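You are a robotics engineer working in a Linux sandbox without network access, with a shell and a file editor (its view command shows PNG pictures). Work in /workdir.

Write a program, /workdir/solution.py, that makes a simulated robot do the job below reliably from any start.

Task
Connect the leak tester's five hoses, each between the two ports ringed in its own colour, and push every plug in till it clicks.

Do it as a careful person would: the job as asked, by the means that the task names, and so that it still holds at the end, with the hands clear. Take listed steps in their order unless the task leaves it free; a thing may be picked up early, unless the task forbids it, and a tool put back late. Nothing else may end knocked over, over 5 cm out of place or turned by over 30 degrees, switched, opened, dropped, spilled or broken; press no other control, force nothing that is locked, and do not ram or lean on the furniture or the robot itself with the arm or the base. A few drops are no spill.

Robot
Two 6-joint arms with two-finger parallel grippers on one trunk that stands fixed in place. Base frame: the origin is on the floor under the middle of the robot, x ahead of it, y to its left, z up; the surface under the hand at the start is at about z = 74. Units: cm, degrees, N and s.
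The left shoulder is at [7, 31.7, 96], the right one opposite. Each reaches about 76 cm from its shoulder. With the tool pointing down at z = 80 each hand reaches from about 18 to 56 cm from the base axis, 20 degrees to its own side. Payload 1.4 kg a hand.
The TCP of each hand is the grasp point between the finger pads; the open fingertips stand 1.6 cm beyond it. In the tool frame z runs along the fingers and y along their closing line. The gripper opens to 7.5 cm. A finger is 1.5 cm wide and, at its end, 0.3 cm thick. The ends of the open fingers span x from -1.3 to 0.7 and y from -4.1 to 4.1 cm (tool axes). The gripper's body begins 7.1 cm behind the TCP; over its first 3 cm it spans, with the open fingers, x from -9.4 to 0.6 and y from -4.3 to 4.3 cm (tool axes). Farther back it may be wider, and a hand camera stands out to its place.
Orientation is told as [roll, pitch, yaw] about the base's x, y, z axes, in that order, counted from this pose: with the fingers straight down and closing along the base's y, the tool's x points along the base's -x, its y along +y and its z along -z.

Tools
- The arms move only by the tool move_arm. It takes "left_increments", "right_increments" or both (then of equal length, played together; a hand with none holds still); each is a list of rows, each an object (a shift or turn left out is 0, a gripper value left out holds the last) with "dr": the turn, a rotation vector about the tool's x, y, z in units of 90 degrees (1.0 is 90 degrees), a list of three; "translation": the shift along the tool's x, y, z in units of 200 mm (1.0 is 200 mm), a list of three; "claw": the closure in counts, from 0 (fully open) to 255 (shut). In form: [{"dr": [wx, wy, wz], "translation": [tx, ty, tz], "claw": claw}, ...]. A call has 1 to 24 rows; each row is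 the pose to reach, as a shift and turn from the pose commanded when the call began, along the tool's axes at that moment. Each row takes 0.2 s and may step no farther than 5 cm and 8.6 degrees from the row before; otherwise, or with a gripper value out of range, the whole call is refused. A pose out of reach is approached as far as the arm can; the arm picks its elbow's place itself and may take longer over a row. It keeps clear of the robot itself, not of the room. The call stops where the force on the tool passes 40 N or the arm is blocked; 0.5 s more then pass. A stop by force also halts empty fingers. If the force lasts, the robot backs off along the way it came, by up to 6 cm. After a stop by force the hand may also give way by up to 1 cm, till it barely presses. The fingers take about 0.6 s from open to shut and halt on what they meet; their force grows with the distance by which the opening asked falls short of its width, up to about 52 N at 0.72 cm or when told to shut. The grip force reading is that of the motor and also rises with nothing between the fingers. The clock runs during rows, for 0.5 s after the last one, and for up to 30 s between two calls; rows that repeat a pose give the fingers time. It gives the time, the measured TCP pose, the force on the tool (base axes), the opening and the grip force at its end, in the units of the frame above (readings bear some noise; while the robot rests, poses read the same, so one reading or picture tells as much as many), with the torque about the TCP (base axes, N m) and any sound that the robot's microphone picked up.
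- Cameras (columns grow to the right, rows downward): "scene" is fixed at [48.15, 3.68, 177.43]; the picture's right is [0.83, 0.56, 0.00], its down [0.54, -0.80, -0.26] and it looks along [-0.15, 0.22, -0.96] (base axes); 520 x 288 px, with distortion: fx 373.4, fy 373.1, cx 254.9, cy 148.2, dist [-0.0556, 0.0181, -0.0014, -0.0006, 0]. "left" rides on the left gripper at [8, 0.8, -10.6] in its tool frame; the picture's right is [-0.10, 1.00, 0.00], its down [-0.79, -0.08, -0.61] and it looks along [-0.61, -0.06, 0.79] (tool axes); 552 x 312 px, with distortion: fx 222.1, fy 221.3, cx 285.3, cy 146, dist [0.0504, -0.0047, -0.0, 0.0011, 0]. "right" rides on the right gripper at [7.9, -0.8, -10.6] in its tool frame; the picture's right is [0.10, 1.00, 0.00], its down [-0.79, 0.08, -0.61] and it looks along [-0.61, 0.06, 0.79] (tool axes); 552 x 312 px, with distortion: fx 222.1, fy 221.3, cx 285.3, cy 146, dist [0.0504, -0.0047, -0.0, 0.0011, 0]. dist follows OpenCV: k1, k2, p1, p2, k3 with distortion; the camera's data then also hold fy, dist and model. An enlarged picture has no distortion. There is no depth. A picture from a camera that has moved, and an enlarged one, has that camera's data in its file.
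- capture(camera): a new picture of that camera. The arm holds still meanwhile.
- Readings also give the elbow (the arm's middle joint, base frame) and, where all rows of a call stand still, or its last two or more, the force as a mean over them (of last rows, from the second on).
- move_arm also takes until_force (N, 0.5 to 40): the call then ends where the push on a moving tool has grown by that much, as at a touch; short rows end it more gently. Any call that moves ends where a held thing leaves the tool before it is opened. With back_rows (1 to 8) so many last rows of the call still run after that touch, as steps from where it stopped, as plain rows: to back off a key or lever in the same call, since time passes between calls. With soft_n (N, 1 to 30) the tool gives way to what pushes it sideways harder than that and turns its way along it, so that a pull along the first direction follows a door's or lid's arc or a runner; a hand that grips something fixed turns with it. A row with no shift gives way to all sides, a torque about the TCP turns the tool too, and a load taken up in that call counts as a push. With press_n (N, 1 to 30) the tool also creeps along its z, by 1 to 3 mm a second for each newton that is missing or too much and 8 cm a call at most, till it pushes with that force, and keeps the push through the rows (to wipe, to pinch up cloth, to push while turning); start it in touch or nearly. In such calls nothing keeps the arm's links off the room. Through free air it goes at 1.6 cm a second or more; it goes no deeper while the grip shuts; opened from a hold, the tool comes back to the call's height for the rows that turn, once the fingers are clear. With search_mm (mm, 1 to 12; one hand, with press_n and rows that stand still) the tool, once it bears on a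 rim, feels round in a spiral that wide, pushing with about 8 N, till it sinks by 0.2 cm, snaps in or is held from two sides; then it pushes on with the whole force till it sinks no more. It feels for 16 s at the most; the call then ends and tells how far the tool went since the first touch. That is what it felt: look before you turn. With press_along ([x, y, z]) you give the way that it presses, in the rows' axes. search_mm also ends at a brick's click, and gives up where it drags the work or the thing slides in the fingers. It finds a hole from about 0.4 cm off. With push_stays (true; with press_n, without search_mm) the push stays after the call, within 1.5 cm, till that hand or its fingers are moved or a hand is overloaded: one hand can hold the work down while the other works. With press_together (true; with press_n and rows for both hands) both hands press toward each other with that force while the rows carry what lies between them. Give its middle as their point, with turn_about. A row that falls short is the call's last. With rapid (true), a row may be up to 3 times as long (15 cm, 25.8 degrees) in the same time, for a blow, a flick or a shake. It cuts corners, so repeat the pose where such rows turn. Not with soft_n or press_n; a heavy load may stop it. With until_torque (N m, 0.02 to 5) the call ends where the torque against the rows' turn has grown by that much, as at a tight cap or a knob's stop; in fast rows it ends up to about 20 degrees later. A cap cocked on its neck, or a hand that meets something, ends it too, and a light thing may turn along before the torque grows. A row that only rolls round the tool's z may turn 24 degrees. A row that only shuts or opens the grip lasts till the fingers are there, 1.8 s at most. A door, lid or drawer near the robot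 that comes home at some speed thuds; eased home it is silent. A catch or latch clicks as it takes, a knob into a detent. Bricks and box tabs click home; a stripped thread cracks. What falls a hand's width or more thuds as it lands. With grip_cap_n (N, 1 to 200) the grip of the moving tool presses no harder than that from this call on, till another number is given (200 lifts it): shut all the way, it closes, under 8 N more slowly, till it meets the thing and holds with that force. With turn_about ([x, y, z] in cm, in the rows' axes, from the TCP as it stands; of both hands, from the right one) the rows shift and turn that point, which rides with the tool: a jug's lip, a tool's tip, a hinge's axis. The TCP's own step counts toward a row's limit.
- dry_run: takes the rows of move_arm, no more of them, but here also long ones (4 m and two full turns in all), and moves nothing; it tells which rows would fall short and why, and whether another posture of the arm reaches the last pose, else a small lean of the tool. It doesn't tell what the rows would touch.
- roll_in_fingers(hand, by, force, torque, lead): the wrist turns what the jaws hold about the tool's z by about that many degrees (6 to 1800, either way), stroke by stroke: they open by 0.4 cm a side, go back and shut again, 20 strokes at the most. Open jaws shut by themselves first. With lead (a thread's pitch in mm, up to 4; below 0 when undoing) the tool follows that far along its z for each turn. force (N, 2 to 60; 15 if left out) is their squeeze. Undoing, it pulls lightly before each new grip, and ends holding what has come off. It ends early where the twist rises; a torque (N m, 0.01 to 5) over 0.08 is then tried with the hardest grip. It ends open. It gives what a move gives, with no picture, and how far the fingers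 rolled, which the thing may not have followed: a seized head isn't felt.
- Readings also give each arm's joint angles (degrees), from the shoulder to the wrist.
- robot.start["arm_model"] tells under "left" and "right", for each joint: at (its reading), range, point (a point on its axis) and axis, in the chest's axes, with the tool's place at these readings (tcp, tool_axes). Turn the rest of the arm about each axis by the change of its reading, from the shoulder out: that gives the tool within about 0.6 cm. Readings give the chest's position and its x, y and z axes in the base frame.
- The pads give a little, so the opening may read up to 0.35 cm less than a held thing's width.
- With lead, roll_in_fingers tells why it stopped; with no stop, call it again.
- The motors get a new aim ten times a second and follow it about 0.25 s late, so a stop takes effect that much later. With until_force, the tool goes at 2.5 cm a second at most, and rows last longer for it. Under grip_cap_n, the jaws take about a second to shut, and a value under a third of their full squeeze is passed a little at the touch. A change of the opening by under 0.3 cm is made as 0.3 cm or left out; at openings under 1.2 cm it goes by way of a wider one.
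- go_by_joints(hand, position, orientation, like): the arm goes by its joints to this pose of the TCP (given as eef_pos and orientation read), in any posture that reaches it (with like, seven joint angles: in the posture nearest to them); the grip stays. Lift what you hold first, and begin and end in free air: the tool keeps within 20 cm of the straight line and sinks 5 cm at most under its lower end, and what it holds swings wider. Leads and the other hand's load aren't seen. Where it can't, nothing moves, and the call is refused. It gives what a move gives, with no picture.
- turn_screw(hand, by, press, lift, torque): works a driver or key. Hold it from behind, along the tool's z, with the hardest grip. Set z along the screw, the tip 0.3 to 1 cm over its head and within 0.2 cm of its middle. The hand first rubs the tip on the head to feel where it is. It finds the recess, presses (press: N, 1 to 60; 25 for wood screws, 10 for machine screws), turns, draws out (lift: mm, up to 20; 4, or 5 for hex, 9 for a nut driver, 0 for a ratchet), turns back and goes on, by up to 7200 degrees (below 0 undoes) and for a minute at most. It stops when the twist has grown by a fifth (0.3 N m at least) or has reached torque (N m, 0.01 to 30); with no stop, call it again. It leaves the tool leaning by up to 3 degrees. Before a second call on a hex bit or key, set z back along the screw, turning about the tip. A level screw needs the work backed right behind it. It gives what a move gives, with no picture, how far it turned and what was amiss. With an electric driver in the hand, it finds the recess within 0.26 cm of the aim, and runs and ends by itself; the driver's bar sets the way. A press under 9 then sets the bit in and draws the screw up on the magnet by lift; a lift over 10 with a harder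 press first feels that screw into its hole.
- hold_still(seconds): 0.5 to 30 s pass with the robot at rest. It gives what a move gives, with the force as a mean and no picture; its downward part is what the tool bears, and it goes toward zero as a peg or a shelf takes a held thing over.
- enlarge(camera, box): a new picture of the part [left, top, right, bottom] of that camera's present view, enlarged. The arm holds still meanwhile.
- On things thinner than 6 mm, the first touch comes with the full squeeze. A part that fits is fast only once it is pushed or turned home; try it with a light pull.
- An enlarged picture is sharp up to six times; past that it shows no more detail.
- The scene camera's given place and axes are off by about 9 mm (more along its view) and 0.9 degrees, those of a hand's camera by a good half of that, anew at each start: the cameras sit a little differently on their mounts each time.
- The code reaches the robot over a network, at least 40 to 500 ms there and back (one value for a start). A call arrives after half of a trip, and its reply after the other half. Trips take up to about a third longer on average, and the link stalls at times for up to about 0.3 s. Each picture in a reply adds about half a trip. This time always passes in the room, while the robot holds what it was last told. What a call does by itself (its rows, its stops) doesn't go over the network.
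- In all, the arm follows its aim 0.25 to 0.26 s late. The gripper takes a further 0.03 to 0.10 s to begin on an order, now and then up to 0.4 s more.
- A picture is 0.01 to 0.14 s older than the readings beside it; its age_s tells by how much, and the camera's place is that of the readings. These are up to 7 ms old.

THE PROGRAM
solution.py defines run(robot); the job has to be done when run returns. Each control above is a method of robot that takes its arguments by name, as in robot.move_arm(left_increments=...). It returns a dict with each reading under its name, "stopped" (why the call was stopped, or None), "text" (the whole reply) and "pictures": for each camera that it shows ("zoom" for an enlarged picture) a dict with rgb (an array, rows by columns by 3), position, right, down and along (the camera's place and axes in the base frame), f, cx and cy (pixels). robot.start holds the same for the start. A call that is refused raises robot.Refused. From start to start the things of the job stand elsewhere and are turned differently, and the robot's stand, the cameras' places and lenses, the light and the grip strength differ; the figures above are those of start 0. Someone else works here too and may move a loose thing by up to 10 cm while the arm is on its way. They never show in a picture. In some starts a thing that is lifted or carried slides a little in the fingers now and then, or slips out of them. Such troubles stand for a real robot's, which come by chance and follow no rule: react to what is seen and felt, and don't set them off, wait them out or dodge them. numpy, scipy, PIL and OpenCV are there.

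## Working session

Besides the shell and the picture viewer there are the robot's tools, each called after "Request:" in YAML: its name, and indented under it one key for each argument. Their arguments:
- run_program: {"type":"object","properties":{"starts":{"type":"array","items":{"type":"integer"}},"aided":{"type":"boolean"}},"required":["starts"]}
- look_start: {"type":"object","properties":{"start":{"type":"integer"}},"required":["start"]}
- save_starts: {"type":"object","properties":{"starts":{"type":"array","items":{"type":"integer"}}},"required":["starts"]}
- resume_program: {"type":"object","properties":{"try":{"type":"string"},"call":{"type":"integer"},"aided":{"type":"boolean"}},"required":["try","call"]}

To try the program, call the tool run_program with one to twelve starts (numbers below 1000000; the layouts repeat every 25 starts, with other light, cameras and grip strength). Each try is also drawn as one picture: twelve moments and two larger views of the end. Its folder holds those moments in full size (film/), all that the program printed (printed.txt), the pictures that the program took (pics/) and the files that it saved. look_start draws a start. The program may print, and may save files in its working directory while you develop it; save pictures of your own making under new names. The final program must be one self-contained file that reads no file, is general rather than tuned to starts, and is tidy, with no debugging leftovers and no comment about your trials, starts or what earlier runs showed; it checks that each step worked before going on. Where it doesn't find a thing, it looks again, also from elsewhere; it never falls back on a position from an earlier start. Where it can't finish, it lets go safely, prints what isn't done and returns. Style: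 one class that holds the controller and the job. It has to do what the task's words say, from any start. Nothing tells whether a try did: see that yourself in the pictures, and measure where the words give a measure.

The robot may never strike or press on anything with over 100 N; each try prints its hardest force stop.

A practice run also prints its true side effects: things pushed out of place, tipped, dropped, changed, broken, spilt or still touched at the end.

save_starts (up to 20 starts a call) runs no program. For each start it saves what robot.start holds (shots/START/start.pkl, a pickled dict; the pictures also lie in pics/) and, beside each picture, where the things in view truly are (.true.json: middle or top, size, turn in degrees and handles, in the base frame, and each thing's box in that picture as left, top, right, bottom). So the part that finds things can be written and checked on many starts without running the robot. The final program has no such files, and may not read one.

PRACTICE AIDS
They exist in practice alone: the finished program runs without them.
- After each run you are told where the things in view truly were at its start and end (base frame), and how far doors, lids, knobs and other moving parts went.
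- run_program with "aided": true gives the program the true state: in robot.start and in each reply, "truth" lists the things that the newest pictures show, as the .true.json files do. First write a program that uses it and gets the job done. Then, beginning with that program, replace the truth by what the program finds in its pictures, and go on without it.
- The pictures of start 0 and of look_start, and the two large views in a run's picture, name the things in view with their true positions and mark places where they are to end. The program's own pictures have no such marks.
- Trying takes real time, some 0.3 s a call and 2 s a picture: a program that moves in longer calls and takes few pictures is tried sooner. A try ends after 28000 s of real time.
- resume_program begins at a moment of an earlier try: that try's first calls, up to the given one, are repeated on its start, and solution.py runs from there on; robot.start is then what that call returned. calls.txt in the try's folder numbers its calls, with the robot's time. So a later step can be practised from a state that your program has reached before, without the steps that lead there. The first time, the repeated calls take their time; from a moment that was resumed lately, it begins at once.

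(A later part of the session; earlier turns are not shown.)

```bash
cd /workdir; cat dev/see.py dev/plug.py
```

```text
# ---------------------------------------------------------------- pictures

def project(view, points):
    local = (points - view.origin) @ view.axes
    return view.centre + view.f * local[..., :2] / np.maximum(local[..., 2:], .1)


def rays(view, pixels):
    local = (np.asarray(pixels, float) - view.centre) / view.f
    return np.concatenate([local, np.ones_like(local[..., :1])], -1) @ view.axes.T


def on_plane(view, pixels, height):
    way = rays(view, pixels)
    return view.origin + way * (height - view.origin[2]) / np.minimum(way[..., 2:], -.05)


def sample(image, pixels):
    flat = np.asarray(pixels, np.float32).reshape(-1, pixels.shape[-2], 2)
    values = cv2.remap(image, flat, None, cv2.INTER_LINEAR, borderMode=cv2.BORDER_REPLICATE)
    return values.reshape(pixels.shape[:-1] + image.shape[2:])


def in_frame(view, pixels, margin=2):
    return ((pixels > margin) & (pixels < np.array(view.rgb.shape[1::-1]) - 1 - margin)).all(-1)


def tint(rgb, colour):
    """How strongly each pixel shows a colour; white is told by brightness."""
    r, g, b = np.moveaxis(rgb, -1, 0)
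    if colour == 'white':
        return np.minimum(np.minimum(r, g), b) / 255
    excess = {'red': r - np.maximum(g, b), 'yellow': np.minimum(r, g) - b, 'green': g - np.maximum(r, b), 'blue': b - r}
    return excess[colour] / (r + g + b + 30)


def name_colour(rgb):
    hue, saturation, _ = cv2.cvtColor(np.float32([[rgb]]) / 255, cv2.COLOR_RGB2HSV)[0, 0]
    if saturation < .22:
        return 'white'
    return 'red' if hue < 22 or hue > 330 else 'yellow' if hue < 75 else 'green' if hue < 180 else 'blue'


def find_edges(image, pixels, normals, reach):
    """Offset along each normal to the sharpest step, and that step's slope per pixel.

    In a grey image only steps that fall along the normal count.
    """
    steps = np.arange(-np.ceil(reach) - 1, np.ceil(reach) + 1.1, .5)
    profiles = sample(image, pixels[:, None] + normals[:, None] * steps[:, None])
    slope = 2 * ndimage.gaussian_filter1d(profiles, 1.6, axis=1, order=1, mode='nearest')
    slope = np.linalg.norm(slope, axis=2) if slope.ndim == 3 else np.maximum(-slope, 0)
    best = 1 + np.argmax((slope * np.exp(-.5 * (steps / reach) ** 2))[:, 1:-1], 1)
    before, peak, after = (slope[np.arange(len(best)), best + k] for k in (-1, 0, 1))
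    shift = np.clip((after - before) / np.maximum(4 * peak - 2 * (before + after), 1e-6), -1, 1)
    return steps[best] + shift / 2, peak


def spot_rings(rgb):
    """Colour and ellipse of each ring that shows whole."""
    smooth = cv2.GaussianBlur(rgb, (0, 0), .7)
    levels = dict(red=(.13, .08), yellow=(.13, .09, .18), green=(.06, .035), blue=(.13, .08, .18), white=(.55, .45, .65, .35, .75))
    rings = []
    for colour in COLOURS:
        strength = tint(smooth, colour)
        for least in levels[colour]:
            contours, tree = cv2.findContours(np.uint8(strength > least), cv2.RETR_CCOMP, cv2.CHAIN_APPROX_NONE)
            for k, contour in enumerate(contours):
                if tree[0, k, 3] >= 0 or tree[0, k, 2] < 0 or len(contour) < 16:
                    continue
                area = cv2.contourArea(contour)
                middle, (a, b), angle = cv2.fitEllipse(contour)
                if area < 40 or min(a, b) < .3 * max(a, b) or abs(4 * area / (np.pi * a * b) - 1) > .06:
                    continue
                hole = max(cv2.contourArea(contours[j]) for j in np.flatnonzero(tree[0, :, 3] == k))
                if not .08 < hole / area < .45 or any(norm(np.subtract(middle, other[0])) < 4 for _, other in rings):
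                    continue
                inside = cv2.drawContours(np.zeros(strength.shape, np.uint8), [contour], 0, 1, -1) > 0
                if name_colour(np.median(smooth[inside & (strength > least)], 0)) == colour:
                    rings.append((colour, (middle, (a, b), angle)))
    return rings


def ring_middle(view, pixels):
    """Middle of the level ring whose rim shows at these pixels, and the share of them that fit."""
    way = rays(view, pixels)
    flat = way[:, :2] / -way[:, 2:]
    weight = np.ones(len(flat))
    for _ in range(8):
        fit = np.linalg.lstsq(np.c_[2 * flat, np.ones(len(flat))] * weight[:, None], (flat ** 2).sum(1) * weight, rcond=None)[0]
        radius = np.sqrt(max(fit[2] + fit[:2] @ fit[:2], 1e-9))
        miss = np.abs(np.linalg.norm(flat - fit[:2], axis=1) / radius - 1)
        weight = 1 / (1 + (miss / max(2 * np.median(miss), .005)) ** 2)
    return view.origin + RING_RADIUS / radius * np.r_[fit[:2], -1], np.mean(miss < .04)


def find_rings(view):
    """Colour and middle of each whole ring in a view."""
    found = []
    around = np.linspace(0, 2 * np.pi, 40, endpoint=False)
    for colour, (middle, (a, b), angle) in spot_rings(view.rgb):
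        spokes = np.c_[a / 2 * np.cos(around), b / 2 * np.sin(around)] @ turn(UP, angle)[:2, :2].T
        normals = spokes / np.linalg.norm(spokes, axis=1)[:, None]
        offsets, _ = find_edges(view.rgb, middle + spokes, normals, 2)
        rim = middle + spokes + normals * offsets[:, None]
        if rays(view, rim)[:, 2].max() < -.2:
            place, share = ring_middle(view, rim)
            if share > .6:
                found.append((colour, place))
    return found


def fit_tester(rings):
    """Origin, yaw and port colours of the tester, if the rings show enough of it."""
    if len(rings) < 8:
        return None
    places = np.array([place for _, place in rings])
    middle = places.mean(0)
    along = np.linalg.svd((places - middle)[:, :2])[2][0]
    yaw = wrap(2 * (bearing(along) - 90)) / 2
    local = (places - middle) @ turn(UP, yaw)
    keys = [(int(x > (local[:, 0].min() + local[:, 0].max()) / 2), round(4 * (y - local[:, 1].min()) / np.ptp(local[:, 1])))
            for x, y, _ in local]
    colours = dict(zip(keys, (colour for colour, _ in rings)))
    for row in (MANIFOLD, BLOCKS):
        missing = [key for key in PORTS if key[0] == row and key not in colours]
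        unused = set(COLOURS) - {colour for key, colour in colours.items() if key[0] == row}
        if len(missing) != len(unused) or len(missing) > 1:
            return None
        colours.update(zip(missing, unused))
    model = np.array([PORTS[key] for key in keys]) @ turn(UP, yaw).T
    origin = (places - model).mean(0)
    if len(set(keys)) < len(keys) or np.abs(places - model - origin)[:, :2].max() > 2.5:
        return None
    return origin, yaw, {(key[0], colour): key for key, colour in colours.items()}


def ramp(value, none, full):
    return np.clip((value - none) / (full - none), 0, 1)


def likeness(view, colour):
    """How surely each pixel of a white-balanced view has a hose's colour, from 0 to 1."""
    hue, saturation, value = cv2.split(cv2.cvtColor(cv2.GaussianBlur(view.rgb, (0, 0), .8) / 255, cv2.COLOR_RGB2HSV))
    if colour == 'white':
        sure = ramp(saturation, .115, .045) * ramp(value / np.median(value), .5, .75)
    else:
        middle, spread = dict(red=(0, 14), yellow=(47, 9), green=(135, 35), blue=(218, 22))[colour]
        sure = ramp(saturation, .22, .48) * ramp(np.abs(wrap(hue - middle)), spread + 8, spread) * ramp(value, .05, .12)
    return np.float32(sure)


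def spot_sleeves(view, sure, height):
    """Pixels at the middles of blobs that are about as thick as a plug's sleeve at a height."""
    depth = cv2.distanceTransform(np.uint8(sure > .5), cv2.DIST_L2, cv2.DIST_MASK_PRECISE) - .5
    pixels = np.stack(np.meshgrid(np.arange(sure.shape[1]), np.arange(sure.shape[0])), -1)
    away = (on_plane(view, pixels, height) - view.origin) @ view.axes[:, 2]
    radius = depth * away / view.f
    labels, count = ndimage.label(radius > .64 * SLEEVE_RADIUS)
    spots = []
    for k, box in enumerate(ndimage.find_objects(labels)):
        core = np.where(labels[box] == k + 1, radius[box], 0)
        extent = np.hypot(*core.shape) * away[box].mean() / view.f
        if .72 * SLEEVE_RADIUS < core.max() < 1.9 * SLEEVE_RADIUS and extent < 9:
            weight = np.maximum(core - .75 * core.max(), 0)[..., None]
            spots.append((pixels[box] * weight).sum((0, 1)) / weight.sum())
    return spots


def score_plugs(view, sure, middles, axes):
    """How well plugs with these sleeve middles and tip directions suit a view: 1.5 at best."""
    to_camera = view.origin - middles
    side = np.cross(axes, to_camera)
    side /= np.linalg.norm(side, axis=1)[:, None] + 1e-9
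    bulge = np.cross(side, axes) * -np.sign((axes * to_camera).sum(1))[:, None]

    def shown(places):
        places = np.array(places, float)
        points = middles[:, None] + places @ np.stack([axes, side, bulge], 1)
        return sample(sure, project(view, points))

    inside = shown([(s, t, 0) for s in (-1.05, -.5, 0, .5, 1.05) for t in (-.5, 0, .5)]
                   + [(s * 1.15, t, s * .3) for s in (-1, 1) for t in (-.42, .42)])
    outside = shown([(s, t, 0) for s in (-1.1, -.4, .4, 1.1) for t in (-.95, .95)]
                    + [(s * 1.6, t, s * .5) for s in (-1, 1) for t in (-.62, .62)] * 2)
    hose = shown([(s, t, 0) for s in (-2.5, -3, -3.5) for t in (-.25, 0, .25)]).reshape(-1, 3, 3).max(2)
    ahead = shown([(s, 0, .3) for s in (3, 3.5)])
    return inside.mean(1) - outside.mean(1) + .5 * (hose.mean(1) - ahead.mean(1))


def directions(dips, step=10):
    return np.array([level(h) * cos(radians(dip)) - UP * sin(radians(dip)) for dip in dips for h in range(0, 360, step)])


def resting_height(axes):
    """Height of the sleeve's middle over a level floor that the plug touches."""
    down, flat = np.abs(axes[..., 2]), np.hypot(axes[..., 0], axes[..., 1])
    return np.maximum(SLEEVE_MIDDLE * down + NIPPLE_RADIUS * flat, (SLEEVE_MIDDLE - SLEEVE_FRONT) * down + SLEEVE_RADIUS * flat)


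def spot_plugs(view, colour, table, dips=(0,)):
    """Score, sleeve middle and tip direction of the plugs that a view seems to show resting on the table."""
    sure = likeness(view, colour)
    axes = np.repeat(directions(dips), 3, 0)
    slides = np.resize([-.3, 0, .3], len(axes))[:, None] * axes
    found = []
    for pixel in spot_sleeves(view, sure, table + 1):
        middles = on_plane(view, pixel, table + resting_height(axes)[:, None]) + slides
        scores = score_plugs(view, sure, middles, axes)
        best = np.argmax(scores)
        if scores[best] > .85 and in_frame(view, pixel, 6):
            found.append((scores[best], middles[best], axes[best]))
    return sorted(found, key=lambda plug: -plug[0])


def plug_axes(axis):
    """Rows: the tip direction and two directions across it."""
    across = unit(cross(axis, UP if abs(axis[2]) < .8 else level(0)))
    return np.array([axis, across, cross(axis, across)])


def sleeve_outline(view, middle, axis, count=56):
    """Points of the sleeve's outline in the plug's own axes, their pixels and their outward normals."""
    half = SLEEVE_MIDDLE - SLEEVE_FRONT
    around = np.linspace(0, 2 * np.pi, 48, endpoint=False)
    rims = np.concatenate([np.c_[np.full(48, s * (half - inset)), radius * np.cos(around), radius * np.sin(around)]
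                           for s in (-1, 1) for inset, radius in ((0, SLEEVE_RADIUS - .1), (.1, SLEEVE_RADIUS))])
    pixels = project(view, middle + rims @ plug_axes(axis))
    hull = cv2.convexHull(np.float32(pixels), returnPoints=False).ravel()
    hull = np.r_[hull, hull[0]]
    edges = np.diff(pixels[hull], axis=0)
    lengths = np.linalg.norm(edges, axis=1) + 1e-9
    along = np.r_[0, np.cumsum(lengths)]
    stations = (np.arange(count) + .5) / count * along[-1]
    k = np.searchsorted(along, stations) - 1
    local = rims[hull[k]] + (rims[hull[k + 1]] - rims[hull[k]]) * ((stations - along[k]) / lengths[k])[:, None]
    normals = edges[k][:, ::-1] * [1, -1] / lengths[k, None]
    outline = project(view, middle + local @ plug_axes(axis))
    return local, outline, normals * np.sign(((outline - outline.mean(0)) * normals).sum())


def fit_plug(views, images, middle, axis, reaches, prior, play=0.):
    """Fits the sleeve's outline to edges. Gives its middle, its tip direction and the share of the outline found.

    prior(middle, axis) gives further weighted misses; each view may be off by about play cm.
    """
    share = 0.
    for reach in reaches:
        own, marks = plug_axes(axis), []
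        for view, image in zip(views, images):
            local, pixels, normals = sleeve_outline(view, middle, axis)
            scale = view.f / ((middle - view.origin) @ view.axes[:, 2])
            offsets, slopes = find_edges(image, pixels, normals, max(reach * scale, 1.5))
            side = own @ unit(cross(axis, view.origin - middle))
            near_end = local[:, 0] * (axis @ (view.origin - middle)) > 0
            hidden = (np.abs(local @ side) < .45) & (near_end | (image.ndim == 2))
            weight = ramp(slopes, *((.02, .1) if image.ndim == 2 else (2, 8))) * in_frame(view, pixels)
            marks.append((view, local[~hidden], (pixels + normals * offsets[:, None])[~hidden], normals[~hidden], weight[~hidden], scale))

        def posed(x):
            return middle + x[:3], own @ from_vector(x[3] * own[1] + x[4] * own[2]).T

        def gaps(x):
            place, axes = posed(x)
            return [((project(view, place + local @ axes) - edge) * normals).sum(1) / scale + play * normals @ x[5 + 2 * k:7 + 2 * k]
                    for k, (view, local, edge, normals, _, scale) in enumerate(marks)]

        def misses(x):
            place, axes = posed(x)
            fits = [np.arcsinh(gap / noise) * mark[4] for gap, mark in zip(gaps(x), marks)]
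            return np.concatenate([np.sign(f) * np.sqrt(2 * np.log1p(f * f / 2)) for f in fits] + [x[5:], prior(place, axes[0])])

        noise = max(reach / 4, .02)
        x = least_squares(misses, np.zeros(5 + 2 * len(views)), x_scale=[.1] * 3 + [3] * 2 + [1] * 2 * len(views), max_nfev=12).x
        share = np.mean([np.mean((np.abs(gap) < .05 + .7 / mark[5]) * (mark[4] > .3)) for gap, mark in zip(gaps(x), marks)])
        middle, axis = posed(x)[0], posed(x)[1][0]
    return middle, axis, share
```

```bash
cd /workdir; cat dev/core.py dev/dbg.py dev/x3.py dev/load.py
```

```text
class HoseJob:
    """Drives one arm, sees through its camera and does the job."""

    def __init__(self, robot):
        self.robot = robot
        self.reply = robot.start
        self.side = None
        self.tester = None
        self.ports = {}
        self.table = NOMINAL_TABLE
        self.seated = set()
        self.plugs = {colour: [] for colour in COLOURS}

    # ------------------------------------------------------------- the arm

    def use_arm(self, side):
        self.side = side
        self.arm = make_arm(self.robot.start['arm_model'][side], np.array(self.robot.start['chest position']))
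        self.offsets, self.mount = np.zeros(6), np.zeros(6)
        self.sag, self.travel_sense = np.zeros(6), np.zeros(6)
        self.claw = 0
        picture = self.robot.start['pictures'][side]
        self.lens = self.in_tool_axes(picture, self.robot.start)
        self.take_reply(self.reply)
        self.reset_command()

    def read_pose(self, reply):
        angles = reply[self.side + '_orientation']
        return np.array(reply[self.side + '_eef_pos']), Rotation.from_euler('xyz', angles, degrees=True).as_matrix() @ TOOL_DOWN

    def take_reply(self, reply):
        """Keeps a reply's readings: q as read, p and R as they truly are."""
        self.reply = reply
        self.q = inverse(self.arm, *self.read_pose(reply))
        self.p, self.R = forward(self.arm, self.q + self.offsets)[:2]
        self.opening = reply[self.side + '_opening']

    def reset_command(self):
        """Makes the commanded pose known again: the arm is sent to where it is."""
        self.command = self.read_pose(self.reply)
        self.sag[:] = 0
        try:
            self.take_reply(self.robot.go_by_joints(
                hand=self.side, position=list(self.reply[self.side + '_eef_pos']),
                orientation=list(self.reply[self.side + '_orientation']), like=list(self.reply[self.side + '_joint angles'])))
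        except self.robot.Refused as error:  #dbg
            say('reset refused', error)  #dbg
        except self.robot.Refused:
            pass

    def joints_for(self, p, R):
        return inverse(self.arm, p, R) - self.offsets

    def line_to(self, start, q, step):
        """Poses along a straight line from one set of joint readings to another."""
        first, last = forward(self.arm, start)[0], forward(self.arm, q)[0]
        count = int(max(norm(last - first) / step, np.abs(q - start).max() / 12)) + 1
        while True:
            poses = [(first + (last - first) * f, forward(self.arm, start + (q - start) * f)[1]) for f in np.linspace(0, 1, count + 1)]
            widest = max(norm(to_vector(a[1].T @ b[1])) for a, b in zip(poses, poses[1:]))
            if widest < min(7, 2 + 2 * step):
                return poses[1:]
            count += 1 + count // 8

    def drive(self, *goals, step=4., **options):
        """Commands joint readings one after the other; a stop other than an asked one is an error."""
        poses, start = [], inverse(self.arm, *self.command)
        for q in goals:
            poses += self.line_to(start, q, step)
            start = q
        while poses:
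            batch, poses = poses[:24], poses[24:]
            p, R = self.command
            rows = [dict(dr=list(to_vector(R.T @ b) / 90), translation=list(R.T @ (a - p) / 20), claw=self.claw) for a, b in batch]
            self.take_reply(self.robot.move_arm(**{self.side + '_increments': rows}, **options))
            self.command = batch[-1]
            self.trace('drive')  #dbg
            if self.reply['stopped']:
                reason = self.reply['stopped']
                self.reset_command()
                raise RuntimeError(f'the arm stopped: {reason}')

    def give_way(self, q, force, point):
        """How far the soft joints give when the tool presses with a force at a point."""
        _, _, axes, points = forward(self.arm, q + self.offsets)
        return np.degrees(np.cross(axes, (point - points) / 100) @ force / JOINT_STIFFNESS)

    def go(self, p, R, via=(), step=4., push=None):
        """One move to a true pose, with the joints' friction, sag and give allowed for.

        push is a force to press with and its point.
        """
        goal = self.joints_for(p, R)
        stops = [self.joints_for(*pose) for pose in via]
        error = goal - (stops[-1] if stops else self.q)
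        self.travel_sense = np.where(np.abs(error) > .12, np.sign(error), .8 * self.travel_sense)
        lead = self.sag + self.travel_sense * JOINT_FRICTION + (0 if push is None else self.give_way(goal, *push))
        self.drive(*[q + self.sag for q in stops], goal + lead, step=step)
        return goal - self.q

    def settle(self, p, R, tolerance=.15, tries=5, point=PAD, via=(), step=4.):
        """Moves through free air until a point of the tool is where it should be."""
        for _ in range(tries):
            error = self.go(p, R, via, step)
            via = ()
            miss = norm(self.p + self.R @ point - p - R @ point)
            if miss > 2.5:
                self.reset_command()
            elif miss < tolerance:
                return True
            else:
                self.sag = np.clip(self.sag + np.where(np.abs(error) > .12, .6 * error, 0), -4, 4)
        return False

    def set_grip(self, opening, force=200):
        self.claw = int(np.clip(255 * (1 - opening / 7.5), 0, 255))
        rows = [dict(claw=self.claw)] * 3
        self.take_reply(self.robot.move_arm(**{self.side + '_increments': rows}, grip_cap_n=force))
        self.trace('grip')  #dbg

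    # ------------------------------------------------------------ the room

    def on_tester(self, local):
        origin, yaw = self.tester
        return origin + np.asarray(local, float) @ turn(UP, yaw).T

    def tester_local(self, points):
        origin, yaw = self.tester
        return (points - origin) @ turn(UP, yaw)

    def clearance(self, points, margin=.3):
        """Height of each point over the table, the shelf, the tester and its seated plugs."""
        floor = np.maximum(self.table, tops(SHELF_BOX, points, 1.5))
        if self.tester:
            plugs = [(x - .7, x + .7, y - .7, y + .7, z + 4) for x, y, z in (PORTS[key] for key in self.seated)]
            boxes = np.array(list(TESTER_BOXES) + plugs)
            floor = np.maximum(floor, self.tester[0][2] + tops(boxes, self.tester_local(points), margin))
        return points[:, 2] - floor

    def reachable(self, p, R, margin=3.):
        return joint_margin(self.arm, self.joints_for(p, R)) > margin

    def outward(self, p):
        """Heading from the arm's base to a point."""
        return bearing(p - self.arm.points[0])

    def raised(self, p, R, height):
        """The nearest pose within reach that has the pads at a height or above."""
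        pad = p + R @ PAD
        away = level(self.outward(pad))
        for drop, back, lean in sorted(product((0, 3, 6, 10), (0, 3, 6, 10, 15), (0, 10, 20, 30)), key=lambda c: c[0] * 3 + c[1] + c[2] / 4):
            axes = turn(cross(away, UP), lean) @ R
            place = pad + UP * max(height - drop - pad[2], 0) - away * back - axes @ PAD
            if self.reachable(place, axes):
                return place, axes
        return p, R

    def travel(self, p, R, height=None, step=4., tolerance=2.5):
        """Goes up, across and down to a pose; over standing hoses it goes higher."""
        if height is None:
            height = self.table + 11
            if self.seated and min(self.tester_local(np.array([self.p, p]))[:, 0]) < 18:
                height = self.table + 22
        via = [self.raised(self.p, self.R, height), self.raised(p, R, height)]
        return self.settle(p, R, tolerance, 4, via=via, step=step)

    # ---------------------------------------------------------- the camera

    def in_tool_axes(self, picture, reply):
        p, R = self.read_pose(reply)
        return SimpleNamespace(rgb=picture['rgb'].astype(np.float32), f=picture['f'], centre=np.array([picture['cx'], picture['cy']]),
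                               origin=R.T @ (picture['position'] - p),
                               axes=R.T @ orthonormal([picture['right'], picture['down'], picture['along']]))

    def placed(self, shot, p, R, mount=None):
        """The view of a picture that was taken with the tool at a true pose."""
        mount = self.mount if mount is None else mount
        return SimpleNamespace(rgb=shot.rgb, f=shot.f, centre=shot.centre, shot=shot,
                               origin=p + R @ (shot.origin + mount[:3]), axes=R @ from_vector(mount[3:]) @ shot.axes)

    def look(self, target=None, width=None):
        """A picture without distortion: all of the view, or so many cm of it around a point."""
        size = np.array(self.lens.rgb.shape[1::-1])
        half, middle = size / 2, size / 2
        if target is not None:
            view = self.placed(self.lens, self.p, self.R)
            depth = (target - view.origin) @ view.axes[:, 2]
            half = half * np.clip(view.f * width / depth / size[0], 1 / 6, 1)
            middle = np.clip(project(view, target), half, size - half)
        box = [int(round(v)) for v in np.r_[middle - half, middle + half]]
        picture = self.robot.enlarge(camera=self.side, box=box)
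        self.seen(picture)  #dbg
        return self.placed(self.in_tool_axes(picture['pictures']['zoom'], self.reply), self.p, self.R)

    def viewpoint(self, target, wishes, room=3.):
        """The first wished pose (heading, tilt, roll, distance) that can show a point above the fingers."""
        for heading, tilt, roll, distance in wishes:
            R = attitude(heading, tilt, roll)
            p = target - R @ (self.lens.origin + distance * unit([-.36, 0, 1]))
            points = p + hand_points(self.opening) @ R.T
            near_body = norm((p + R @ self.lens.origin - self.arm.points[0])[:2]) < 13
            if self.reachable(p, R) and not near_body and self.clearance(points, 2).min() > room:
                return p, R
        return None

    # ---------------------------------------------------------- the tester

    def rest_pose(self, swung=50):
        """High up, to the arm's own side."""
        heading = swung * np.sign(self.arm.points[0][1])
        R = attitude(heading + 180, -10)
        return np.r_[self.arm.points[0][:2] + 24 * level(heading)[:2], self.table + 30], R

    def search_tester(self, swung):
        """Looks for the tester with this arm's camera, and turns towards any rings on its side."""
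        base = self.arm.points[0]
        heading = swung * np.sign(base[1])
        pose = np.r_[base[:2] + 20 * level(heading)[:2], self.table + 23], attitude(heading + 180, 10)
        for shift, tilts in ((0, (10, 20, 30)), (-3, (20, 30, 10)), (2, (0, 10, 20)), (0, ())):
            self.travel(*pose)
            rings = [ring for ring in find_rings(self.look()) if abs(ring[1][2] - self.table - PORT_HEIGHT) < 5]
            found = fit_tester(rings)
            say('search', self.side, swung, len(rings), found and found[:2])  #dbg
            if found:
                self.tester, self.ports = found[:2], found[2]
                return True
            if len(rings) < 2 or np.mean([place[1] for _, place in rings]) / base[1] < .3:
                break
            middle = np.mean([place for _, place in rings], 0) + [shift, 0, 0]
            pose = self.viewpoint(middle, [(180, t, 0, d) for d in (29, 26, 23, 20) for t in tilts], 9) or pose
        return False

    def find_tester(self):
        """Picks the arm that has the tester in front of it and parks the other."""
        for side in ('left', 'right'):
            self.use_arm(side)
            self.travel(*self.rest_pose(), height=self.table + 28)
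        for swung, side in product((0, -25, 25), ('left', 'right')):
            self.use_arm(side)
            if self.search_tester(swung):
                return
            self.travel(*self.rest_pose(), height=self.table + 28)
        raise RuntimeError('the tester was not found')

    def match_rings(self, rings, within):
        """Pairs seen rings with ports, by colour and by the shift that suits most of them."""
        pairs = [(self.ports[row, colour], place) for colour, place in rings for row in (MANIFOLD, BLOCKS)
                 if abs(place[2] - self.tester[0][2]) < 4]
        shifts = [(place - self.on_tester(PORTS[key]))[:2] for key, place in pairs]
        groups = [[pair for pair, other in zip(pairs, shifts) if norm(other - shift) < 2.5] for shift in shifts if norm(shift) < within]
        return max(groups, key=len, default=[])

    def calibrate(self):
        """Finds the joints' offsets, the camera's true seat and the tester's pose from views of the rings."""
        sightings = []
        wishes = [(180, 15, 0), (180, 35, 0), (150, 20, 22), (110, 20, 0), (110, 0, -20), (150, 5, -20), (180, 0, 0),
                  (210, 5, 20), (250, 0, 20), (250, 20, 0), (210, 20, -22)]
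        for heading, tilt, roll in wishes:
            pose = self.viewpoint(self.on_tester([3.75, 0, 0]), [(heading, tilt + more, roll, d) for more in (0, 10, -10) for d in (25, 21)])
            if pose:
                self.settle(*pose, 2.5, 1, via=[self.raised(*pose, self.table + 14)])
                view = self.look()
                pairs = self.match_rings(find_rings(view), 6)
                say('calib', heading, tilt, roll, len(pairs))  #dbg
                if len(pairs) >= 3:
                    sightings.append((self.q, view.shot, [PORTS[key] for key, _ in pairs], project(view, np.array([p for _, p in pairs]))))
        if len(sightings) < 4:
            raise RuntimeError('too few views of the rings to calibrate the arm')
        origin = np.r_[self.tester[0][:2], self.table + PORT_HEIGHT]
        spread = np.array([.01, .6, .6, 2, 2, 2] + [.35] * 3 + [.5] * 3 + [9, 9, .3, 9])

        def misses(x):
            values, found = x * spread, [x]
            for q, shot, ports, pixels in sightings:
                view = self.placed(shot, *forward(self.arm, q + values[:6])[:2], values[6:12])
                places = origin + values[12:15] + np.array(ports) @ turn(UP, self.tester[1] + values[15]).T
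                found.append((project(view, places) - pixels).ravel() / (.008 * shot.f))
            return np.concatenate(found)

        fit = least_squares(misses, np.zeros(16), loss='soft_l1', f_scale=2)
        values = fit.x * spread
        self.offsets, self.mount = values[:6], values[6:12]
        self.tester = origin + values[12:15], self.tester[1] + values[15]
        self.table = self.tester[0][2] - PORT_HEIGHT
        self.take_reply(self.reply)
        say('calibrated', values[:12], self.tester, 'rms', np.std(fit.fun[16:]))  #dbg


import pickle, traceback, os
np.set_printoptions(precision=2, suppress=True, linewidth=200)
LOG = open('log.txt', 'w')
DATA = []
CALLS = [0]
def say(*a): print(*a, file=LOG, flush=True)
def _trace(self, tag):
    r = self.reply; heard = [l for l in r['text'].split('\n') if not l.startswith(('left', 'right', 'chest', 'clock', 'truth', 'stopped'))]
    say('  .', tag, 't', r['clock'], 'pad', self.p + self.R @ PAD, 'lag', self.read_pose(r)[0] - self.command[0], 'op', self.opening, 'q', self.q.round(0), r['stopped'] or '', *heard)
def _seen(self, r):
    self.npic = getattr(self, 'npic', 0) + 1
    self.truth = r.get('truth', [])
    say('  . pic', self.npic)
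def _keep(self, tag, view, **more):
    d = dict(tag=tag, rgb=np.uint8(view.rgb), f=view.f, centre=view.centre, origin=view.origin, axes=view.axes, p=self.p, R=self.R, opening=self.opening,
             tester=self.tester, table=self.table, seated=set(self.seated), truth=getattr(self, 'truth', []), n=self.npic, **more)
    pickle.dump(d, open('data.pkl', 'ab'))
HoseJob.trace, HoseJob.seen, HoseJob.keep = _trace, _seen, _keep
def run(robot):
    j = HoseJob(robot)
    j.find_tester(); j.calibrate()
    T = {}
    base = j.arm.points[0]
    for y in (-32, -8, 20):
        P = j.on_tester([32, y, -4]); h = j.outward(P) + 180
        pose = j.viewpoint(P, [(h, t, 0, d) for t in (-5, -15, -25) for d in (40, 44)])
        if not pose: say('no pose', y); continue
        j.travel(*pose); j.keep('survey', j.look(P, 50))
        for t in j.truth: T[t['name'], tuple(t['centre'])] = t
    seen = []
    for (name, c), t in sorted(T.items(), key=lambda k: k[0][1][1]):
        if not name.endswith('plug') or (name in seen and name != 'white plug'): continue
        seen.append(name); P = np.array(c); h = j.outward(P) + 180
        pose = j.viewpoint(P, [(h, t, 0, d) for t in (15, 5, -5, -15, -25) for d in (20, 24)])
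        if not pose: say('no pose', name); continue
        j.travel(*pose); j.keep('close', j.look(P, 20), name=name, true=c)
import sys,glob,json,pickle,re,os,time
exec(''.join(open('/workdir/dev/'+f).read() for f in ('geo.py','parts.py','see.py','plug.py') if os.path.exists('/workdir/dev/'+f)))
np.set_printoptions(precision=2,suppress=True,linewidth=170)
def load(*pats):
    out=[]
    for pat in pats:
      for d in sorted(glob.glob('/workdir/runs/'+pat+'/data.pkl')):
        f=open(d,'rb')
        while True:
            try: v=SimpleNamespace(**pickle.load(f))
            except EOFError: break
            v.rgb=np.float32(v.rgb);v.run=d.split('/')[-2];out.append(v)
    return out
def sheet(ims,cols,out='/workdir/tmp/a.png',s=1):
    ims=[cv2.resize(np.uint8(np.clip(i,0,255)),None,fx=s,fy=s,interpolation=cv2.INTER_AREA) for i in ims]
    ims=[i[...,::-1] if i.ndim==3 else np.dstack([i]*3) for i in ims]
    h=max(i.shape[0] for i in ims);w=max(i.shape[1] for i in ims);M=np.zeros(((len(ims)+cols-1)//cols*h,cols*w,3),np.uint8)
    for k,i in enumerate(ims): M[k//cols*h:k//cols*h+i.shape[0],k%cols*w:k%cols*w+i.shape[1]]=i
    cv2.imwrite(out,M)
```

```bash
cd /workdir; ls -la dev/old; ls runs; ls shots | tr '\n' ' '; cat shots/1/pics/*scene.true.json | head -c 2500
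```

```text
total 132
drwxr-xr-x 2 agent agent 4096 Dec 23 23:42 .
drwxr-xr-x 3 agent agent 4096 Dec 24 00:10 ..
-rw-r--r-- 1 agent agent 1056 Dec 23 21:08 e1.py
-rw-r--r-- 1 agent agent 1102 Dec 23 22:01 e10.py
-rw-r--r-- 1 agent agent  778 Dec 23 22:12 e11.py
-rw-r--r-- 1 agent agent  762 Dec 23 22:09 e12.py
-rw-r--r-- 1 agent agent 1137 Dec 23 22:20 e13.py
-rw-r--r-- 1 agent agent 1385 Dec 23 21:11 e2.py
-rw-r--r-- 1 agent agent 1432 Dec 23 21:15 e3.py
-rw-r--r-- 1 agent agent 1268 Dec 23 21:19 e4.py
-rw-r--r-- 1 agent agent 1951 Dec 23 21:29 e5.py
-rw-r--r-- 1 agent agent  889 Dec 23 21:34 e6.py
-rw-r--r-- 1 agent agent  984 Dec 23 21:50 e7.py
-rw-r--r-- 1 agent agent  797 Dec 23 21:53 e8.py
-rw-r--r-- 1 agent agent 2212 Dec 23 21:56 e9.py
-rw-r--r-- 1 agent agent 1748 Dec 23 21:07 kin.py
-rw-r--r-- 1 agent agent 2818 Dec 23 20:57 lib0.py
-rw-r--r-- 1 agent agent 2655 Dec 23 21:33 lib1.py
-rw-r--r-- 1 agent agent 2168 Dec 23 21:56 lib2.py
-rw-r--r-- 1 agent agent  113 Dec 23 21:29 mk.sh
-rw-r--r-- 1 agent agent 1668 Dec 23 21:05 rings.py
-rw-r--r-- 1 agent agent  464 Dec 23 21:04 t1.py
-rw-r--r-- 1 agent agent  962 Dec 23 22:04 t10.py
-rw-r--r-- 1 agent agent  772 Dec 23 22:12 t11.py
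-rw-r--r-- 1 agent agent 1970 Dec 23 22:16 t12.py
-rw-r--r-- 1 agent agent  592 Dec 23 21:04 t2.py
-rw-r--r-- 1 agent agent 3528 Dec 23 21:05 t3.py
-rw-r--r-- 1 agent agent 1504 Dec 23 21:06 t4.py
-rw-r--r-- 1 agent agent 2455 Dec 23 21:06 t5.py
-rw-r--r-- 1 agent agent  529 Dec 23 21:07 t6.py
-rw-r--r-- 1 agent agent  926 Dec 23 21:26 t7.py
-rw-r--r-- 1 agent agent  231 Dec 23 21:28 t8.py
-rw-r--r-- 1 agent agent  556 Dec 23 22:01 t9.py
002_start1
004_start2
005_start13
005_start2
005_start8
006_start2
007_start2
008_start2
009_start2
010_start2
011_start2
012_start2
013_start2
014_start2
015_start2
016_start2
017_start24
018_start2
019_start2
020_start2
021_start2
022_start13
022_start2
023_start14
023_start2
024_start24
024_start8
025_start11
025_start14
025_start16
025_start20
025_start22
025_start24
025_start3
025_start9
0 1 10 11 12 13 14 15 16 17 18 19 2 20 21 22 23 24 25 26 27 28 29 3 30 31 32 33 34 35 36 37 38 39 4 5 6 7 8 9 {"time_s": 0.0, "things": [{"name": "blue hose", "centre": [52.9, 56.0, 74.4], "corners": [[52.9, 70.0, 74.7], [52.9, 70.0, 74.7], [52.9, 42.0, 74.7], [52.9, 42.0, 74.7]], "top_z": 74.7, "box": [199, 176, 250, 245]}, {"name": "blue plug", "centre": [52.9, 72.3, 74.7], "size": [1.4, 1.4, 4.6], "yaw": 1.0, "tilt": 90, "foot_top_z": [74.0, 75.4], "box": [186, 243, 201, 261]}, {"name": "blue plug", "centre": [52.9, 39.7, 74.7], "size": [1.4, 1.4, 4.6], "yaw": 179.0, "tilt": 90, "foot_top_z": [74.0, 75.4], "box": [248, 168, 256, 178]}, {"name": "red hose", "centre": [50.3, 45.6, 74.4], "corners": [[47.9, 59.4, 74.7], [47.9, 59.4, 74.7], [52.5, 31.8, 74.7], [52.5, 31.8, 74.7]], "top_z": 74.7, "box": [241, 160, 263, 219]}, {"name": "red plug", "centre": [47.6, 61.7, 74.7], "size": [1.4, 1.4, 4.6], "yaw": 9.0, "tilt": 90, "foot_top_z": [73.9, 75.5],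 "box": [234, 219, 244, 234]}, {"name": "red plug", "centre": [52.9, 29.5, 74.7], "size": [1.4, 1.4, 4.6], "yaw": -170.0, "tilt": 90, "foot_top_z": [73.9, 75.5], "box": [261, 152, 267, 161]}, {"name": "white hose", "centre": [62.8, 55.8, 74.4], "corners": [[61.9, 69.8, 74.7], [61.9, 69.8, 74.7], [63.7, 41.9, 74.7], [63.7, 41.9, 74.7]], "top_z": 74.7, "box": [161, 169, 214, 233]}, {"name": "white plug", "centre": [61.7, 72.1, 74.7], "size": [1.4, 1.4, 4.6], "yaw": 4.0, "tilt": 90, "foot_top_z": [74.0, 75.4], "box": [149, 232, 164, 249]}, {"name": "white plug", "centre": [63.8, 39.6, 74.7], "size": [1.4, 1.4, 4.6], "yaw": 180.0, "tilt": 90, "foot_top_z": [74.0, 75.4], "box": [212, 161, 220, 170]}, {"name": "green hose", "centre": [52.6, 6.8, 74.4], "corners": [[56.8, 20.2, 74.7], [48.5, -6.6, 74.7], [48.5, -6.6, 74.7], [56.8, 20.2, 74.7]], "top_z": 74.7, "box": [263, 117, 306, 142]}, {"name": "green plug", "centre": [57.5, 22.3, 74.7], "size": [1.4, 1.4, 4.6], "yaw": -17.0, "tilt": 90, "foot_top_z": [74.0, 75.4], "box": [253, 141, 263, 148]}, {"name": "green plug", "centre": [47.8, -8.8, 74.7], "size": [1.4, 1.4, 4.6], "yaw": 159.0, "tilt": 90, "foot_top_z": [74.0, 75.4], "box": [305, 112, 312, 118]}, {"name": "yellow hose", "centre": [68.2, 21.5, 74.4], "corners": [[71.5, 35.1, 74.7], [64.8, 7.9, 74.7], [64.8, 7.9, 74.7], [71.5, 35.1, 74.7]], "top_z": 74.7, "box": [200, 124, 253, 155]}, {"name": "yellow plug", "centre": [72.0, 37.4, 74.7], "size": [1.4, 1.4, 4.6], "yaw": -14.0, "tilt": 90, "foot_top_z": [74.0, 75.4], "box": [188, 153, 200, 162]}, {"name": "yellow plug", "centre": [64.3, 5.7, 74.7], "size": [1.4, 1.4, 4.6
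```

View /workdir/start0/pics/000_scene.png

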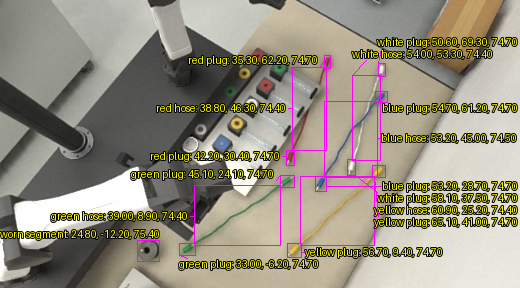

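```bash
cd /workdir/dev/old; for f in lib1.py lib2.py e7.py e8.py e9.py e10.py e11.py e12.py e13.py; do echo "## $f"; cat $f; done
```

```text
## lib1.py
LOG = []
def say(*a): LOG.append(' '.join(str(x) for x in a))
def unit(v): v = np.asarray(v, float); return v / np.linalg.norm(v)
UP = np.array([0, 0, 1.])
def frame(z, x):
    z = unit(z); x = unit(x - z * (z @ x)); return np.stack([x, np.cross(z, x), z], 1)
def lean(heading, tilt):
    """heading: direction (deg) of the camera side; tilt>0: fingers point towards heading"""
    h = np.array([np.cos(np.radians(heading)), np.sin(np.radians(heading)), 0]); t = np.radians(tilt)
    return frame(h * np.sin(t) - UP * np.cos(t), h * np.cos(t) + UP * np.sin(t))
class Y(X):
    def __init__(s, robot, hand, dq, model=None):
        X.__init__(s, robot, hand)
        s.A = Arm(model or robot.start['arm_model'][hand], np.array([0, 0, 96.])); s.dq = np.array(dq)
    def q(s): return s.A.ik(*s.pose(), np.array(s.last[s.h + '_joint angles'])[s.A.JOINTS])
    def true(s): return s.A.fk(s.q() + s.dq)
    def show(s, tag, t0=None):
        p, R = s.true(); r = s.last; h = s.h
        say(len(s.log), tag, 'clk', r['clock'], 'true', p, 'lag', s.pose()[0] - s.cp, 'F', r[h + '_ft_force'], 'op', r[h + '_opening'], r[h+'_gripper_force'], 'q', s.q().round(0), r['stopped'], [l for l in r['text'].split('\n') if not l.startswith(('left', 'right', 'chest', 'clock', 'truth', 'stopped'))])
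    def to(s, p=None, R=None, fix=0, **kw):
        p0, R0 = s.true(); p = p0 if p is None else np.array(p, float); R = R0 if R is None else R
        q = s.q() + s.dq
        for f in np.linspace(0, 1, 8)[1:]: q = s.A.ik(p0 + (p - p0) * f, R0 @ rot(rvec(R0.T @ R) * f), q)
        pr, Rr = s.A.fk(q - s.dq)
        r = s.go(pr, Rr, **kw)
        for i in range(fix):
            pm, Rm = s.pose()
            if np.linalg.norm(pm - pr) < 0.08: break
            r = s.go(s.cp + pr - pm, Rr @ Rm.T @ s.cR, tag='fix')
        return r
    def by(s, d, **kw): return s.go(s.cp + np.array(d, float), **kw)
    def grip(s, width, **kw):
        return s.go(claw=int(np.clip(255 * (1 - width / 7.5), 0, 255)), tag='grip', **kw)
    def cap(s, cam=None, tag='cap'):
        r = s.rec(tag, s.r.capture(camera=cam or s.h)); s.tr(r); return r
    def zoom(s, box, cam=None, tag='zoom'):
        r = s.rec(tag, s.r.enlarge(camera=cam or s.h, box=[int(b) for b in box])); s.tr(r); return r
    def tr(s, r):
        say('   ', len(s.log), [(t['centre'], t.get('tilt')) for t in r.get('truth', []) if t['name'] in getattr(s, 'watch', ())])
    def side(s, P, w=60):
        u, v = proj(s.scene, P); return s.zoom([max(0, u - w), max(0, v - w * .56), min(520, u + w), min(288, v + w * .56)], 'scene')
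    def save(s):
        X.save(s); open('log.txt', 'w').write('\n'.join(LOG) + '\n')
## lib2.py
KP = np.array([80, 80, 80, 10, 10, 10.])
class Z(Y):
    """joint-space servo"""
    def __init__(s, robot, hand, dq):
        s0 = pickle.load(open('/workdir/shots/2/start.pkl', 'rb')) if 'scene' not in robot.start.get('pictures', {}) else robot.start
        Y.__init__(s, robot, hand, dq, s0['arm_model'][hand]); s.scene = s0['pictures']['scene']; s.bias = np.zeros(6)
    def solve(s, p, R):
        p0, R0 = s.true(); q = s.q() + s.dq
        for f in np.linspace(0, 1, 8)[1:]: q = s.A.ik(p0 + (p - p0) * f, R0 @ rot(rvec(R0.T @ R) * f), q)
        return q - s.dq
    def give(s, q, F, at):
        p, R, ax, pt = s.A.fk(q, True)
        return np.degrees(np.cross(ax, (at - pt) / 100) @ F / KP)
    def servo(s, p, R, n=4, tol=0.08, keep=False, F=None, at=None, **kw):
        q = s.solve(np.array(p, float), R)
        if not keep: s.bias = np.zeros(6)
        ff = 0 if F is None else s.give(q, np.array(F, float), p if at is None else at)
        gain = np.ones(6); prev = None
        for i in range(n):
            r = s.go(*s.A.fk(q + s.bias + ff), tag='servo%d' % i, **kw)
            pm, Rm = s.true(); err = q - s.q()
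            LOG[-1] += ' err %s %s' % (pm - p, rvec(Rm @ R.T))
            if r['stopped'] or (np.linalg.norm(pm - p) < tol and np.linalg.norm(rvec(Rm @ R.T)) < 1): break
            if prev is not None: gain = np.where((abs(err - prev) < .3 * abs(prev)) & (abs(err) > .04), np.minimum(gain * 2, 4), 1)
            s.bias = s.bias + np.clip(gain * err, -np.maximum(abs(err), .6), np.maximum(abs(err), .6)); prev = err
        return r
    def plug(s, r, colour, near):
        T = r['truth']; o = np.array([.96, .69, 0])
        c = min((np.array(t['centre']) for t in T if t['name'] == colour + ' plug'), key=lambda c: np.linalg.norm(c - near))
        e = min((np.array(k) for t in T if t['name'] == colour + ' hose' for k in t['corners']), key=lambda k: np.linalg.norm(k - c))
        return c - o, unit(c - e)
def port(row, k):
    return np.array([25.42, 34.96, 78.6]) + rot([0, 0, -.74]) @ np.array([7.5 * row, 7 * (k - 2), row])
def on(x, y, z):
    return np.array([25.42, 34.96, 0]) + rot([0, 0, -.74]) @ np.array([x, y, z])
## e7.py
def run(robot):
    x = Z(robot, 'left', [0, 0.23, -0.02, 2.11, -2.06, 2.11]); x.watch = ['blue plug']
    x.cp = x.cp - [0.01, 0.02, .1]; x.claw = 255
    try:
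        p, R = x.true(); tip = np.array([.98, 0, 3.88]); P = port(1, 0)
        for dx in (.1, -.1, -.3, -.5):
            T = P + [dx, -.05, 0]
            x.servo(T - R @ tip, R, n=1, step=.5, keep=True, F=(0, 0, -3), at=T, hold=1)
            p, R1 = x.true(); say('tip', p + R1 @ tip - P)
            x.zoom([230, 70, 350, 140]); x.side(P + [0, 0, 2], 30)
            if (p + R1 @ tip - P)[2] < -.2: break
        for F in (6, 10, 15, 20, 25):
            p, R1 = x.true(); z = (p + R1 @ tip)[2]
            T = np.r_[P[:2] + [-.1, -.05], z]
            x.servo(T - R @ tip, R, n=1, step=.5, keep=True, F=(0, 0, -F), at=T, hold=1)
            p, R1 = x.true(); say('tip', p + R1 @ tip - P, x.last['text'].split('\n')[-2:])
            x.side(P + [0, 0, 2], 30)
        x.zoom([230, 70, 350, 140])
    finally: x.save()
## e8.py
def run(robot):
    x = Z(robot, 'left', [0, 0.23, -0.02, 2.11, -2.06, 2.11]); x.watch = ['blue plug']
    L = pickle.load(open('/workdir/runs/013_start2/log.pkl', 'rb')); x.cp, x.cR = L[-1][2:]; x.claw = 255
    try:
        p, R = x.true(); P = port(1, 0)
        x.servo(p + [.4, 0, .2], R, n=1, step=1)
        x.grip(2.6, hold=2)
        x.side(P + [10, 3, 3], 70)
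        x.servo(p - 6 * R[:, 2], R, n=1, step=1)
        x.servo(p + [0, 0, 16], lean(180, -25), n=1)
        x.side(P + [10, 3, 3], 70)
        x.r.hold_still(seconds=3)
        x.side(P + [10, 3, 3], 70)
        x.servo([52, 27, 90], lean(180, -35), n=1, claw=0)
        x.zoom([0, 0, 552, 312])
        r = x.side(P + [10, 3, 3], 70)
        c, a = x.plug(r, 'blue', np.array([56, 27, 76])); say(c, a)
    finally: x.save()
## e9.py
def run(robot):
    x = Z(robot, 'left', [0, 0.23, -0.02, 2.11, -2.06, 2.11]); x.watch = ['blue plug']
    L = pickle.load(open('/workdir/runs/014_start2/log.pkl', 'rb')); x.cp, x.cR = L[-1][2:]
    try:
        g = np.array([-0.3, 0, 1.0]); G = np.array([55.17, 26.3, 76.46]); R = lean(192, -8)
        x.servo(G + [0, 0, 14] - R @ g, R, n=1, claw=160)
        x.zoom([100, 0, 476, 212])
        x.servo(G + [0, 0, 4] - R @ g, R, n=2)
        x.zoom([170, 30, 410, 166])
        x.servo(G - R @ g, R, step=1)
        x.zoom([200, 70, 380, 170]); x.side(G + [-3, 0, 3], 60)
        x.grip(0, hold=3, grip_cap_n=10)
        x.servo(G + [-3, 0, 6] - R @ g, R, n=1)
        x.zoom([200, 70, 380, 170]); r = x.side(G + [-3, 0, 6], 60)
        p, R = x.true(); c, a = x.plug(r, 'blue', p)
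        tip, a = R.T @ (c + 2.3 * a - p), R.T @ a
        phi = np.degrees(np.arctan2(a[0], a[2])); L = (tip - g) @ a
        say('in hand', tip, a, phi, L)
        face = on(15, -1.4, 76.3)
        def at(th, t, off=(0, 0, 0), **kw):
            R = lean(-90, t); a = lean(90, th)[:, 2]
            return x.servo(face + [0, -.4 * np.cos(np.radians(th)), 0] + off - L * a - R @ g, R, **kw)
        t0 = 8; th0 = -phi - t0
        at(th0, t0, (0, -.8, 4), n=1)
        at(th0, t0, (0, -.6, 0), step=1)
        x.zoom([200, 70, 380, 170]); x.side(face + [0, 0, 5], 60)
        x.grip(0, hold=2, grip_cap_n=2)
        for th, t in [(th0 - 10, t0), (10, 0), (0, -5)]:
            at(th, t, n=3, tol=.25, keep=True, F=(0, 2, 0), step=.4)
            x.side(face + [0, 0, 5], 60)
        x.grip(0, hold=2, grip_cap_n=200)
        at(0, -5, (0, -1, 1), n=1)
        at(0, -5, (0, -1, 6), n=1)
        x.zoom([200, 70, 380, 170])
        r = x.side(face + [0, 0, 8], 60)
        p, R = x.true(); c, a = x.plug(r, 'blue', p)
        tip, a = R.T @ (c + 2.3 * a - p), R.T @ a
        phi = np.degrees(np.arctan2(a[0], a[2]))
        say('in hand', tip, a, phi)
        tip[1] = 0
        R = lean(-90, -phi); P = port(0, 1)
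        x.servo(P + [0, 0, 4] - R @ tip, R, n=1)
        x.servo(P + [0, 0, .5] - R @ tip, R, step=1, n=6)
        x.zoom([200, 70, 380, 170]); x.side(P + [0, 0, 8], 80)
        x.go(hold=1)
    finally: x.save()
## e10.py
def run(robot):
    x = Z(robot, 'left', [0, 0.23, -0.02, 2.11, -2.06, 2.11]); x.watch = ['blue plug']
    L = pickle.load(open('/workdir/runs/015_start2/log.pkl', 'rb')); x.cp, x.cR = L[-1][2:]; x.claw = 255
    try:
        tip = np.array([-.45, 0, 4.31]); R = lean(-90, 0); P = port(0, 1)
        for F in (3, 6, 10, 15, 20, 25, 30):
            p, R1 = x.true(); z = min(P[2], (p + R1 @ tip)[2])
            T = np.r_[P[:2], z]
            x.servo(T - R @ tip, R, n=1, step=.7, keep=True, F=(0, 0, -F), at=T)
            p, R1 = x.true(); say('tip', p + R1 @ tip - P)
            if 'snap' in x.last['text']: break
        x.zoom([230, 70, 350, 140])
        x.servo(p + [0, 0, .2], R1, n=1, step=1.5)
        x.grip(2.6, hold=2)
        for h in (3, 7, 12, 18):
            x.servo(p + [0, 0, h], R, n=1)
            x.side(P + [0, 0, 10], 90)
        x.servo([36, 35, 102], lean(180, 0), n=1, claw=0)
        x.zoom([0, 0, 552, 312]); x.side(P + [0, 0, 10], 90)
        x.servo([30, 45, 102], lean(120, 0), n=1, claw=0)
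        x.zoom([0, 0, 552, 312])
        x.go(hold=1)
    finally: x.save()
## e11.py
def run(robot):
    x = Z(robot, 'left', [0] * 6)
    try:
        x.servo([26, 34, 92], lean(180, 0), n=1, claw=255); x.grip(1.3, hold=2)
        for y in (24, 37, 44, 47):
         for hd in (180, 150, 120, 90, -150, -120, -90):
          out = []
          for t in (-15, 0, 15):
            R = lean(hd, t); lo, hi = 14., 24.
            for i in range(6):
                m = (lo + hi) / 2
                rows = [dict(dr=list(rvec(x.cR.T @ R) / 90), translation=list(x.cR.T @ (np.array(p) - x.cp) / 20), claw=x.claw) for p in ([26, y, 84], [m, y, 81.4])]
                ok = 'every row' in robot.dry_run(left_increments=rows)['text']
                lo, hi = (lo, m) if ok else (m, hi)
            out.append(round(hi, 1))
          say(y, hd, out)
    finally: x.save()
## e12.py
def run(robot):
    x = Z(robot, 'left', [0, 0.23, -0.02, 2.11, -2.06, 2.11]); x.watch = ['leak tester']
    try:
        R = lean(180, -28); g = np.array([-.3, 0, 1.2]); P = on(3.9, 14, 78.6)
        x.servo(P + [0, 0, 8] - R @ g, R, n=1, claw=255)
        x.servo(P + [0, 0, 2.5] - R @ g, R, n=2)
        x.servo(P - R @ g, R, n=2, step=.4)
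        for F in (3, 8, 12, 16, 20, 24, 28):
            p, R1 = x.true(); T = p + R1 @ g; T[1:] = P[1:]
            x.servo(T - R @ g, R, n=1, step=1., F=(F, 0, 0), at=T)
            x.side(on(8, 0, 78), 100)
            if x.true()[0][0] > (P - R @ g)[0] + 3.5 or x.last['stopped']: break
        x.servo(P - R @ g, R, n=1)
        x.servo(P + [0, 0, 12] - R @ g, R, n=1)
        x.cap('scene')
    finally: x.save()
## e13.py
def run(robot):
    x = Z(robot, 'left', [0, 0.23, -0.02, 2.11, -2.06, 2.11]); x.watch = ['blue plug']
    L = pickle.load(open('/workdir/runs/014_start2/log.pkl', 'rb')); x.cp, x.cR = L[-1][2:]
    try:
        g = np.array([-0.3, 0, 1.0]); G = np.array([55.2, 26.0, 76.46]); R = lean(192, -35)
        x.servo(G + [0, 0, 12] - R @ g, R, n=1, claw=140)
        for h in (7, 4, 2, 0):
            x.servo(G + [0, 0, h] - R @ g, R, n=1, step=1, keep=True); x.bias += x.solve(G + [0, 0, h] - R @ g, R) - x.q()
            x.side(G + [-6, 0, 5], 70)
        x.zoom([200, 70, 380, 170])
        x.grip(0, hold=3, grip_cap_n=200)
        x.servo(G + [-3, 0, 6] - R @ g, R, n=1)
        x.zoom([200, 70, 380, 170]); r = x.side(G + [-6, 0, 6], 70)
        p, R = x.true(); c, a = x.plug(r, 'blue', p)
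        tip, a = R.T @ (c + 2.3 * a - p), R.T @ a
        say('in hand', tip, a, np.degrees(np.arctan2(a[0], a[2])))
        R = lean(-90, 15); P = port(0, 1)
        x.servo([45, 26, 90], lean(-140, 0), n=1)
        x.servo(P + [0, 0, 4] - R @ tip, R, n=1)
        x.zoom([200, 70, 380, 170]); x.side(P + [0, 0, 8], 80)
    finally: x.save()
```

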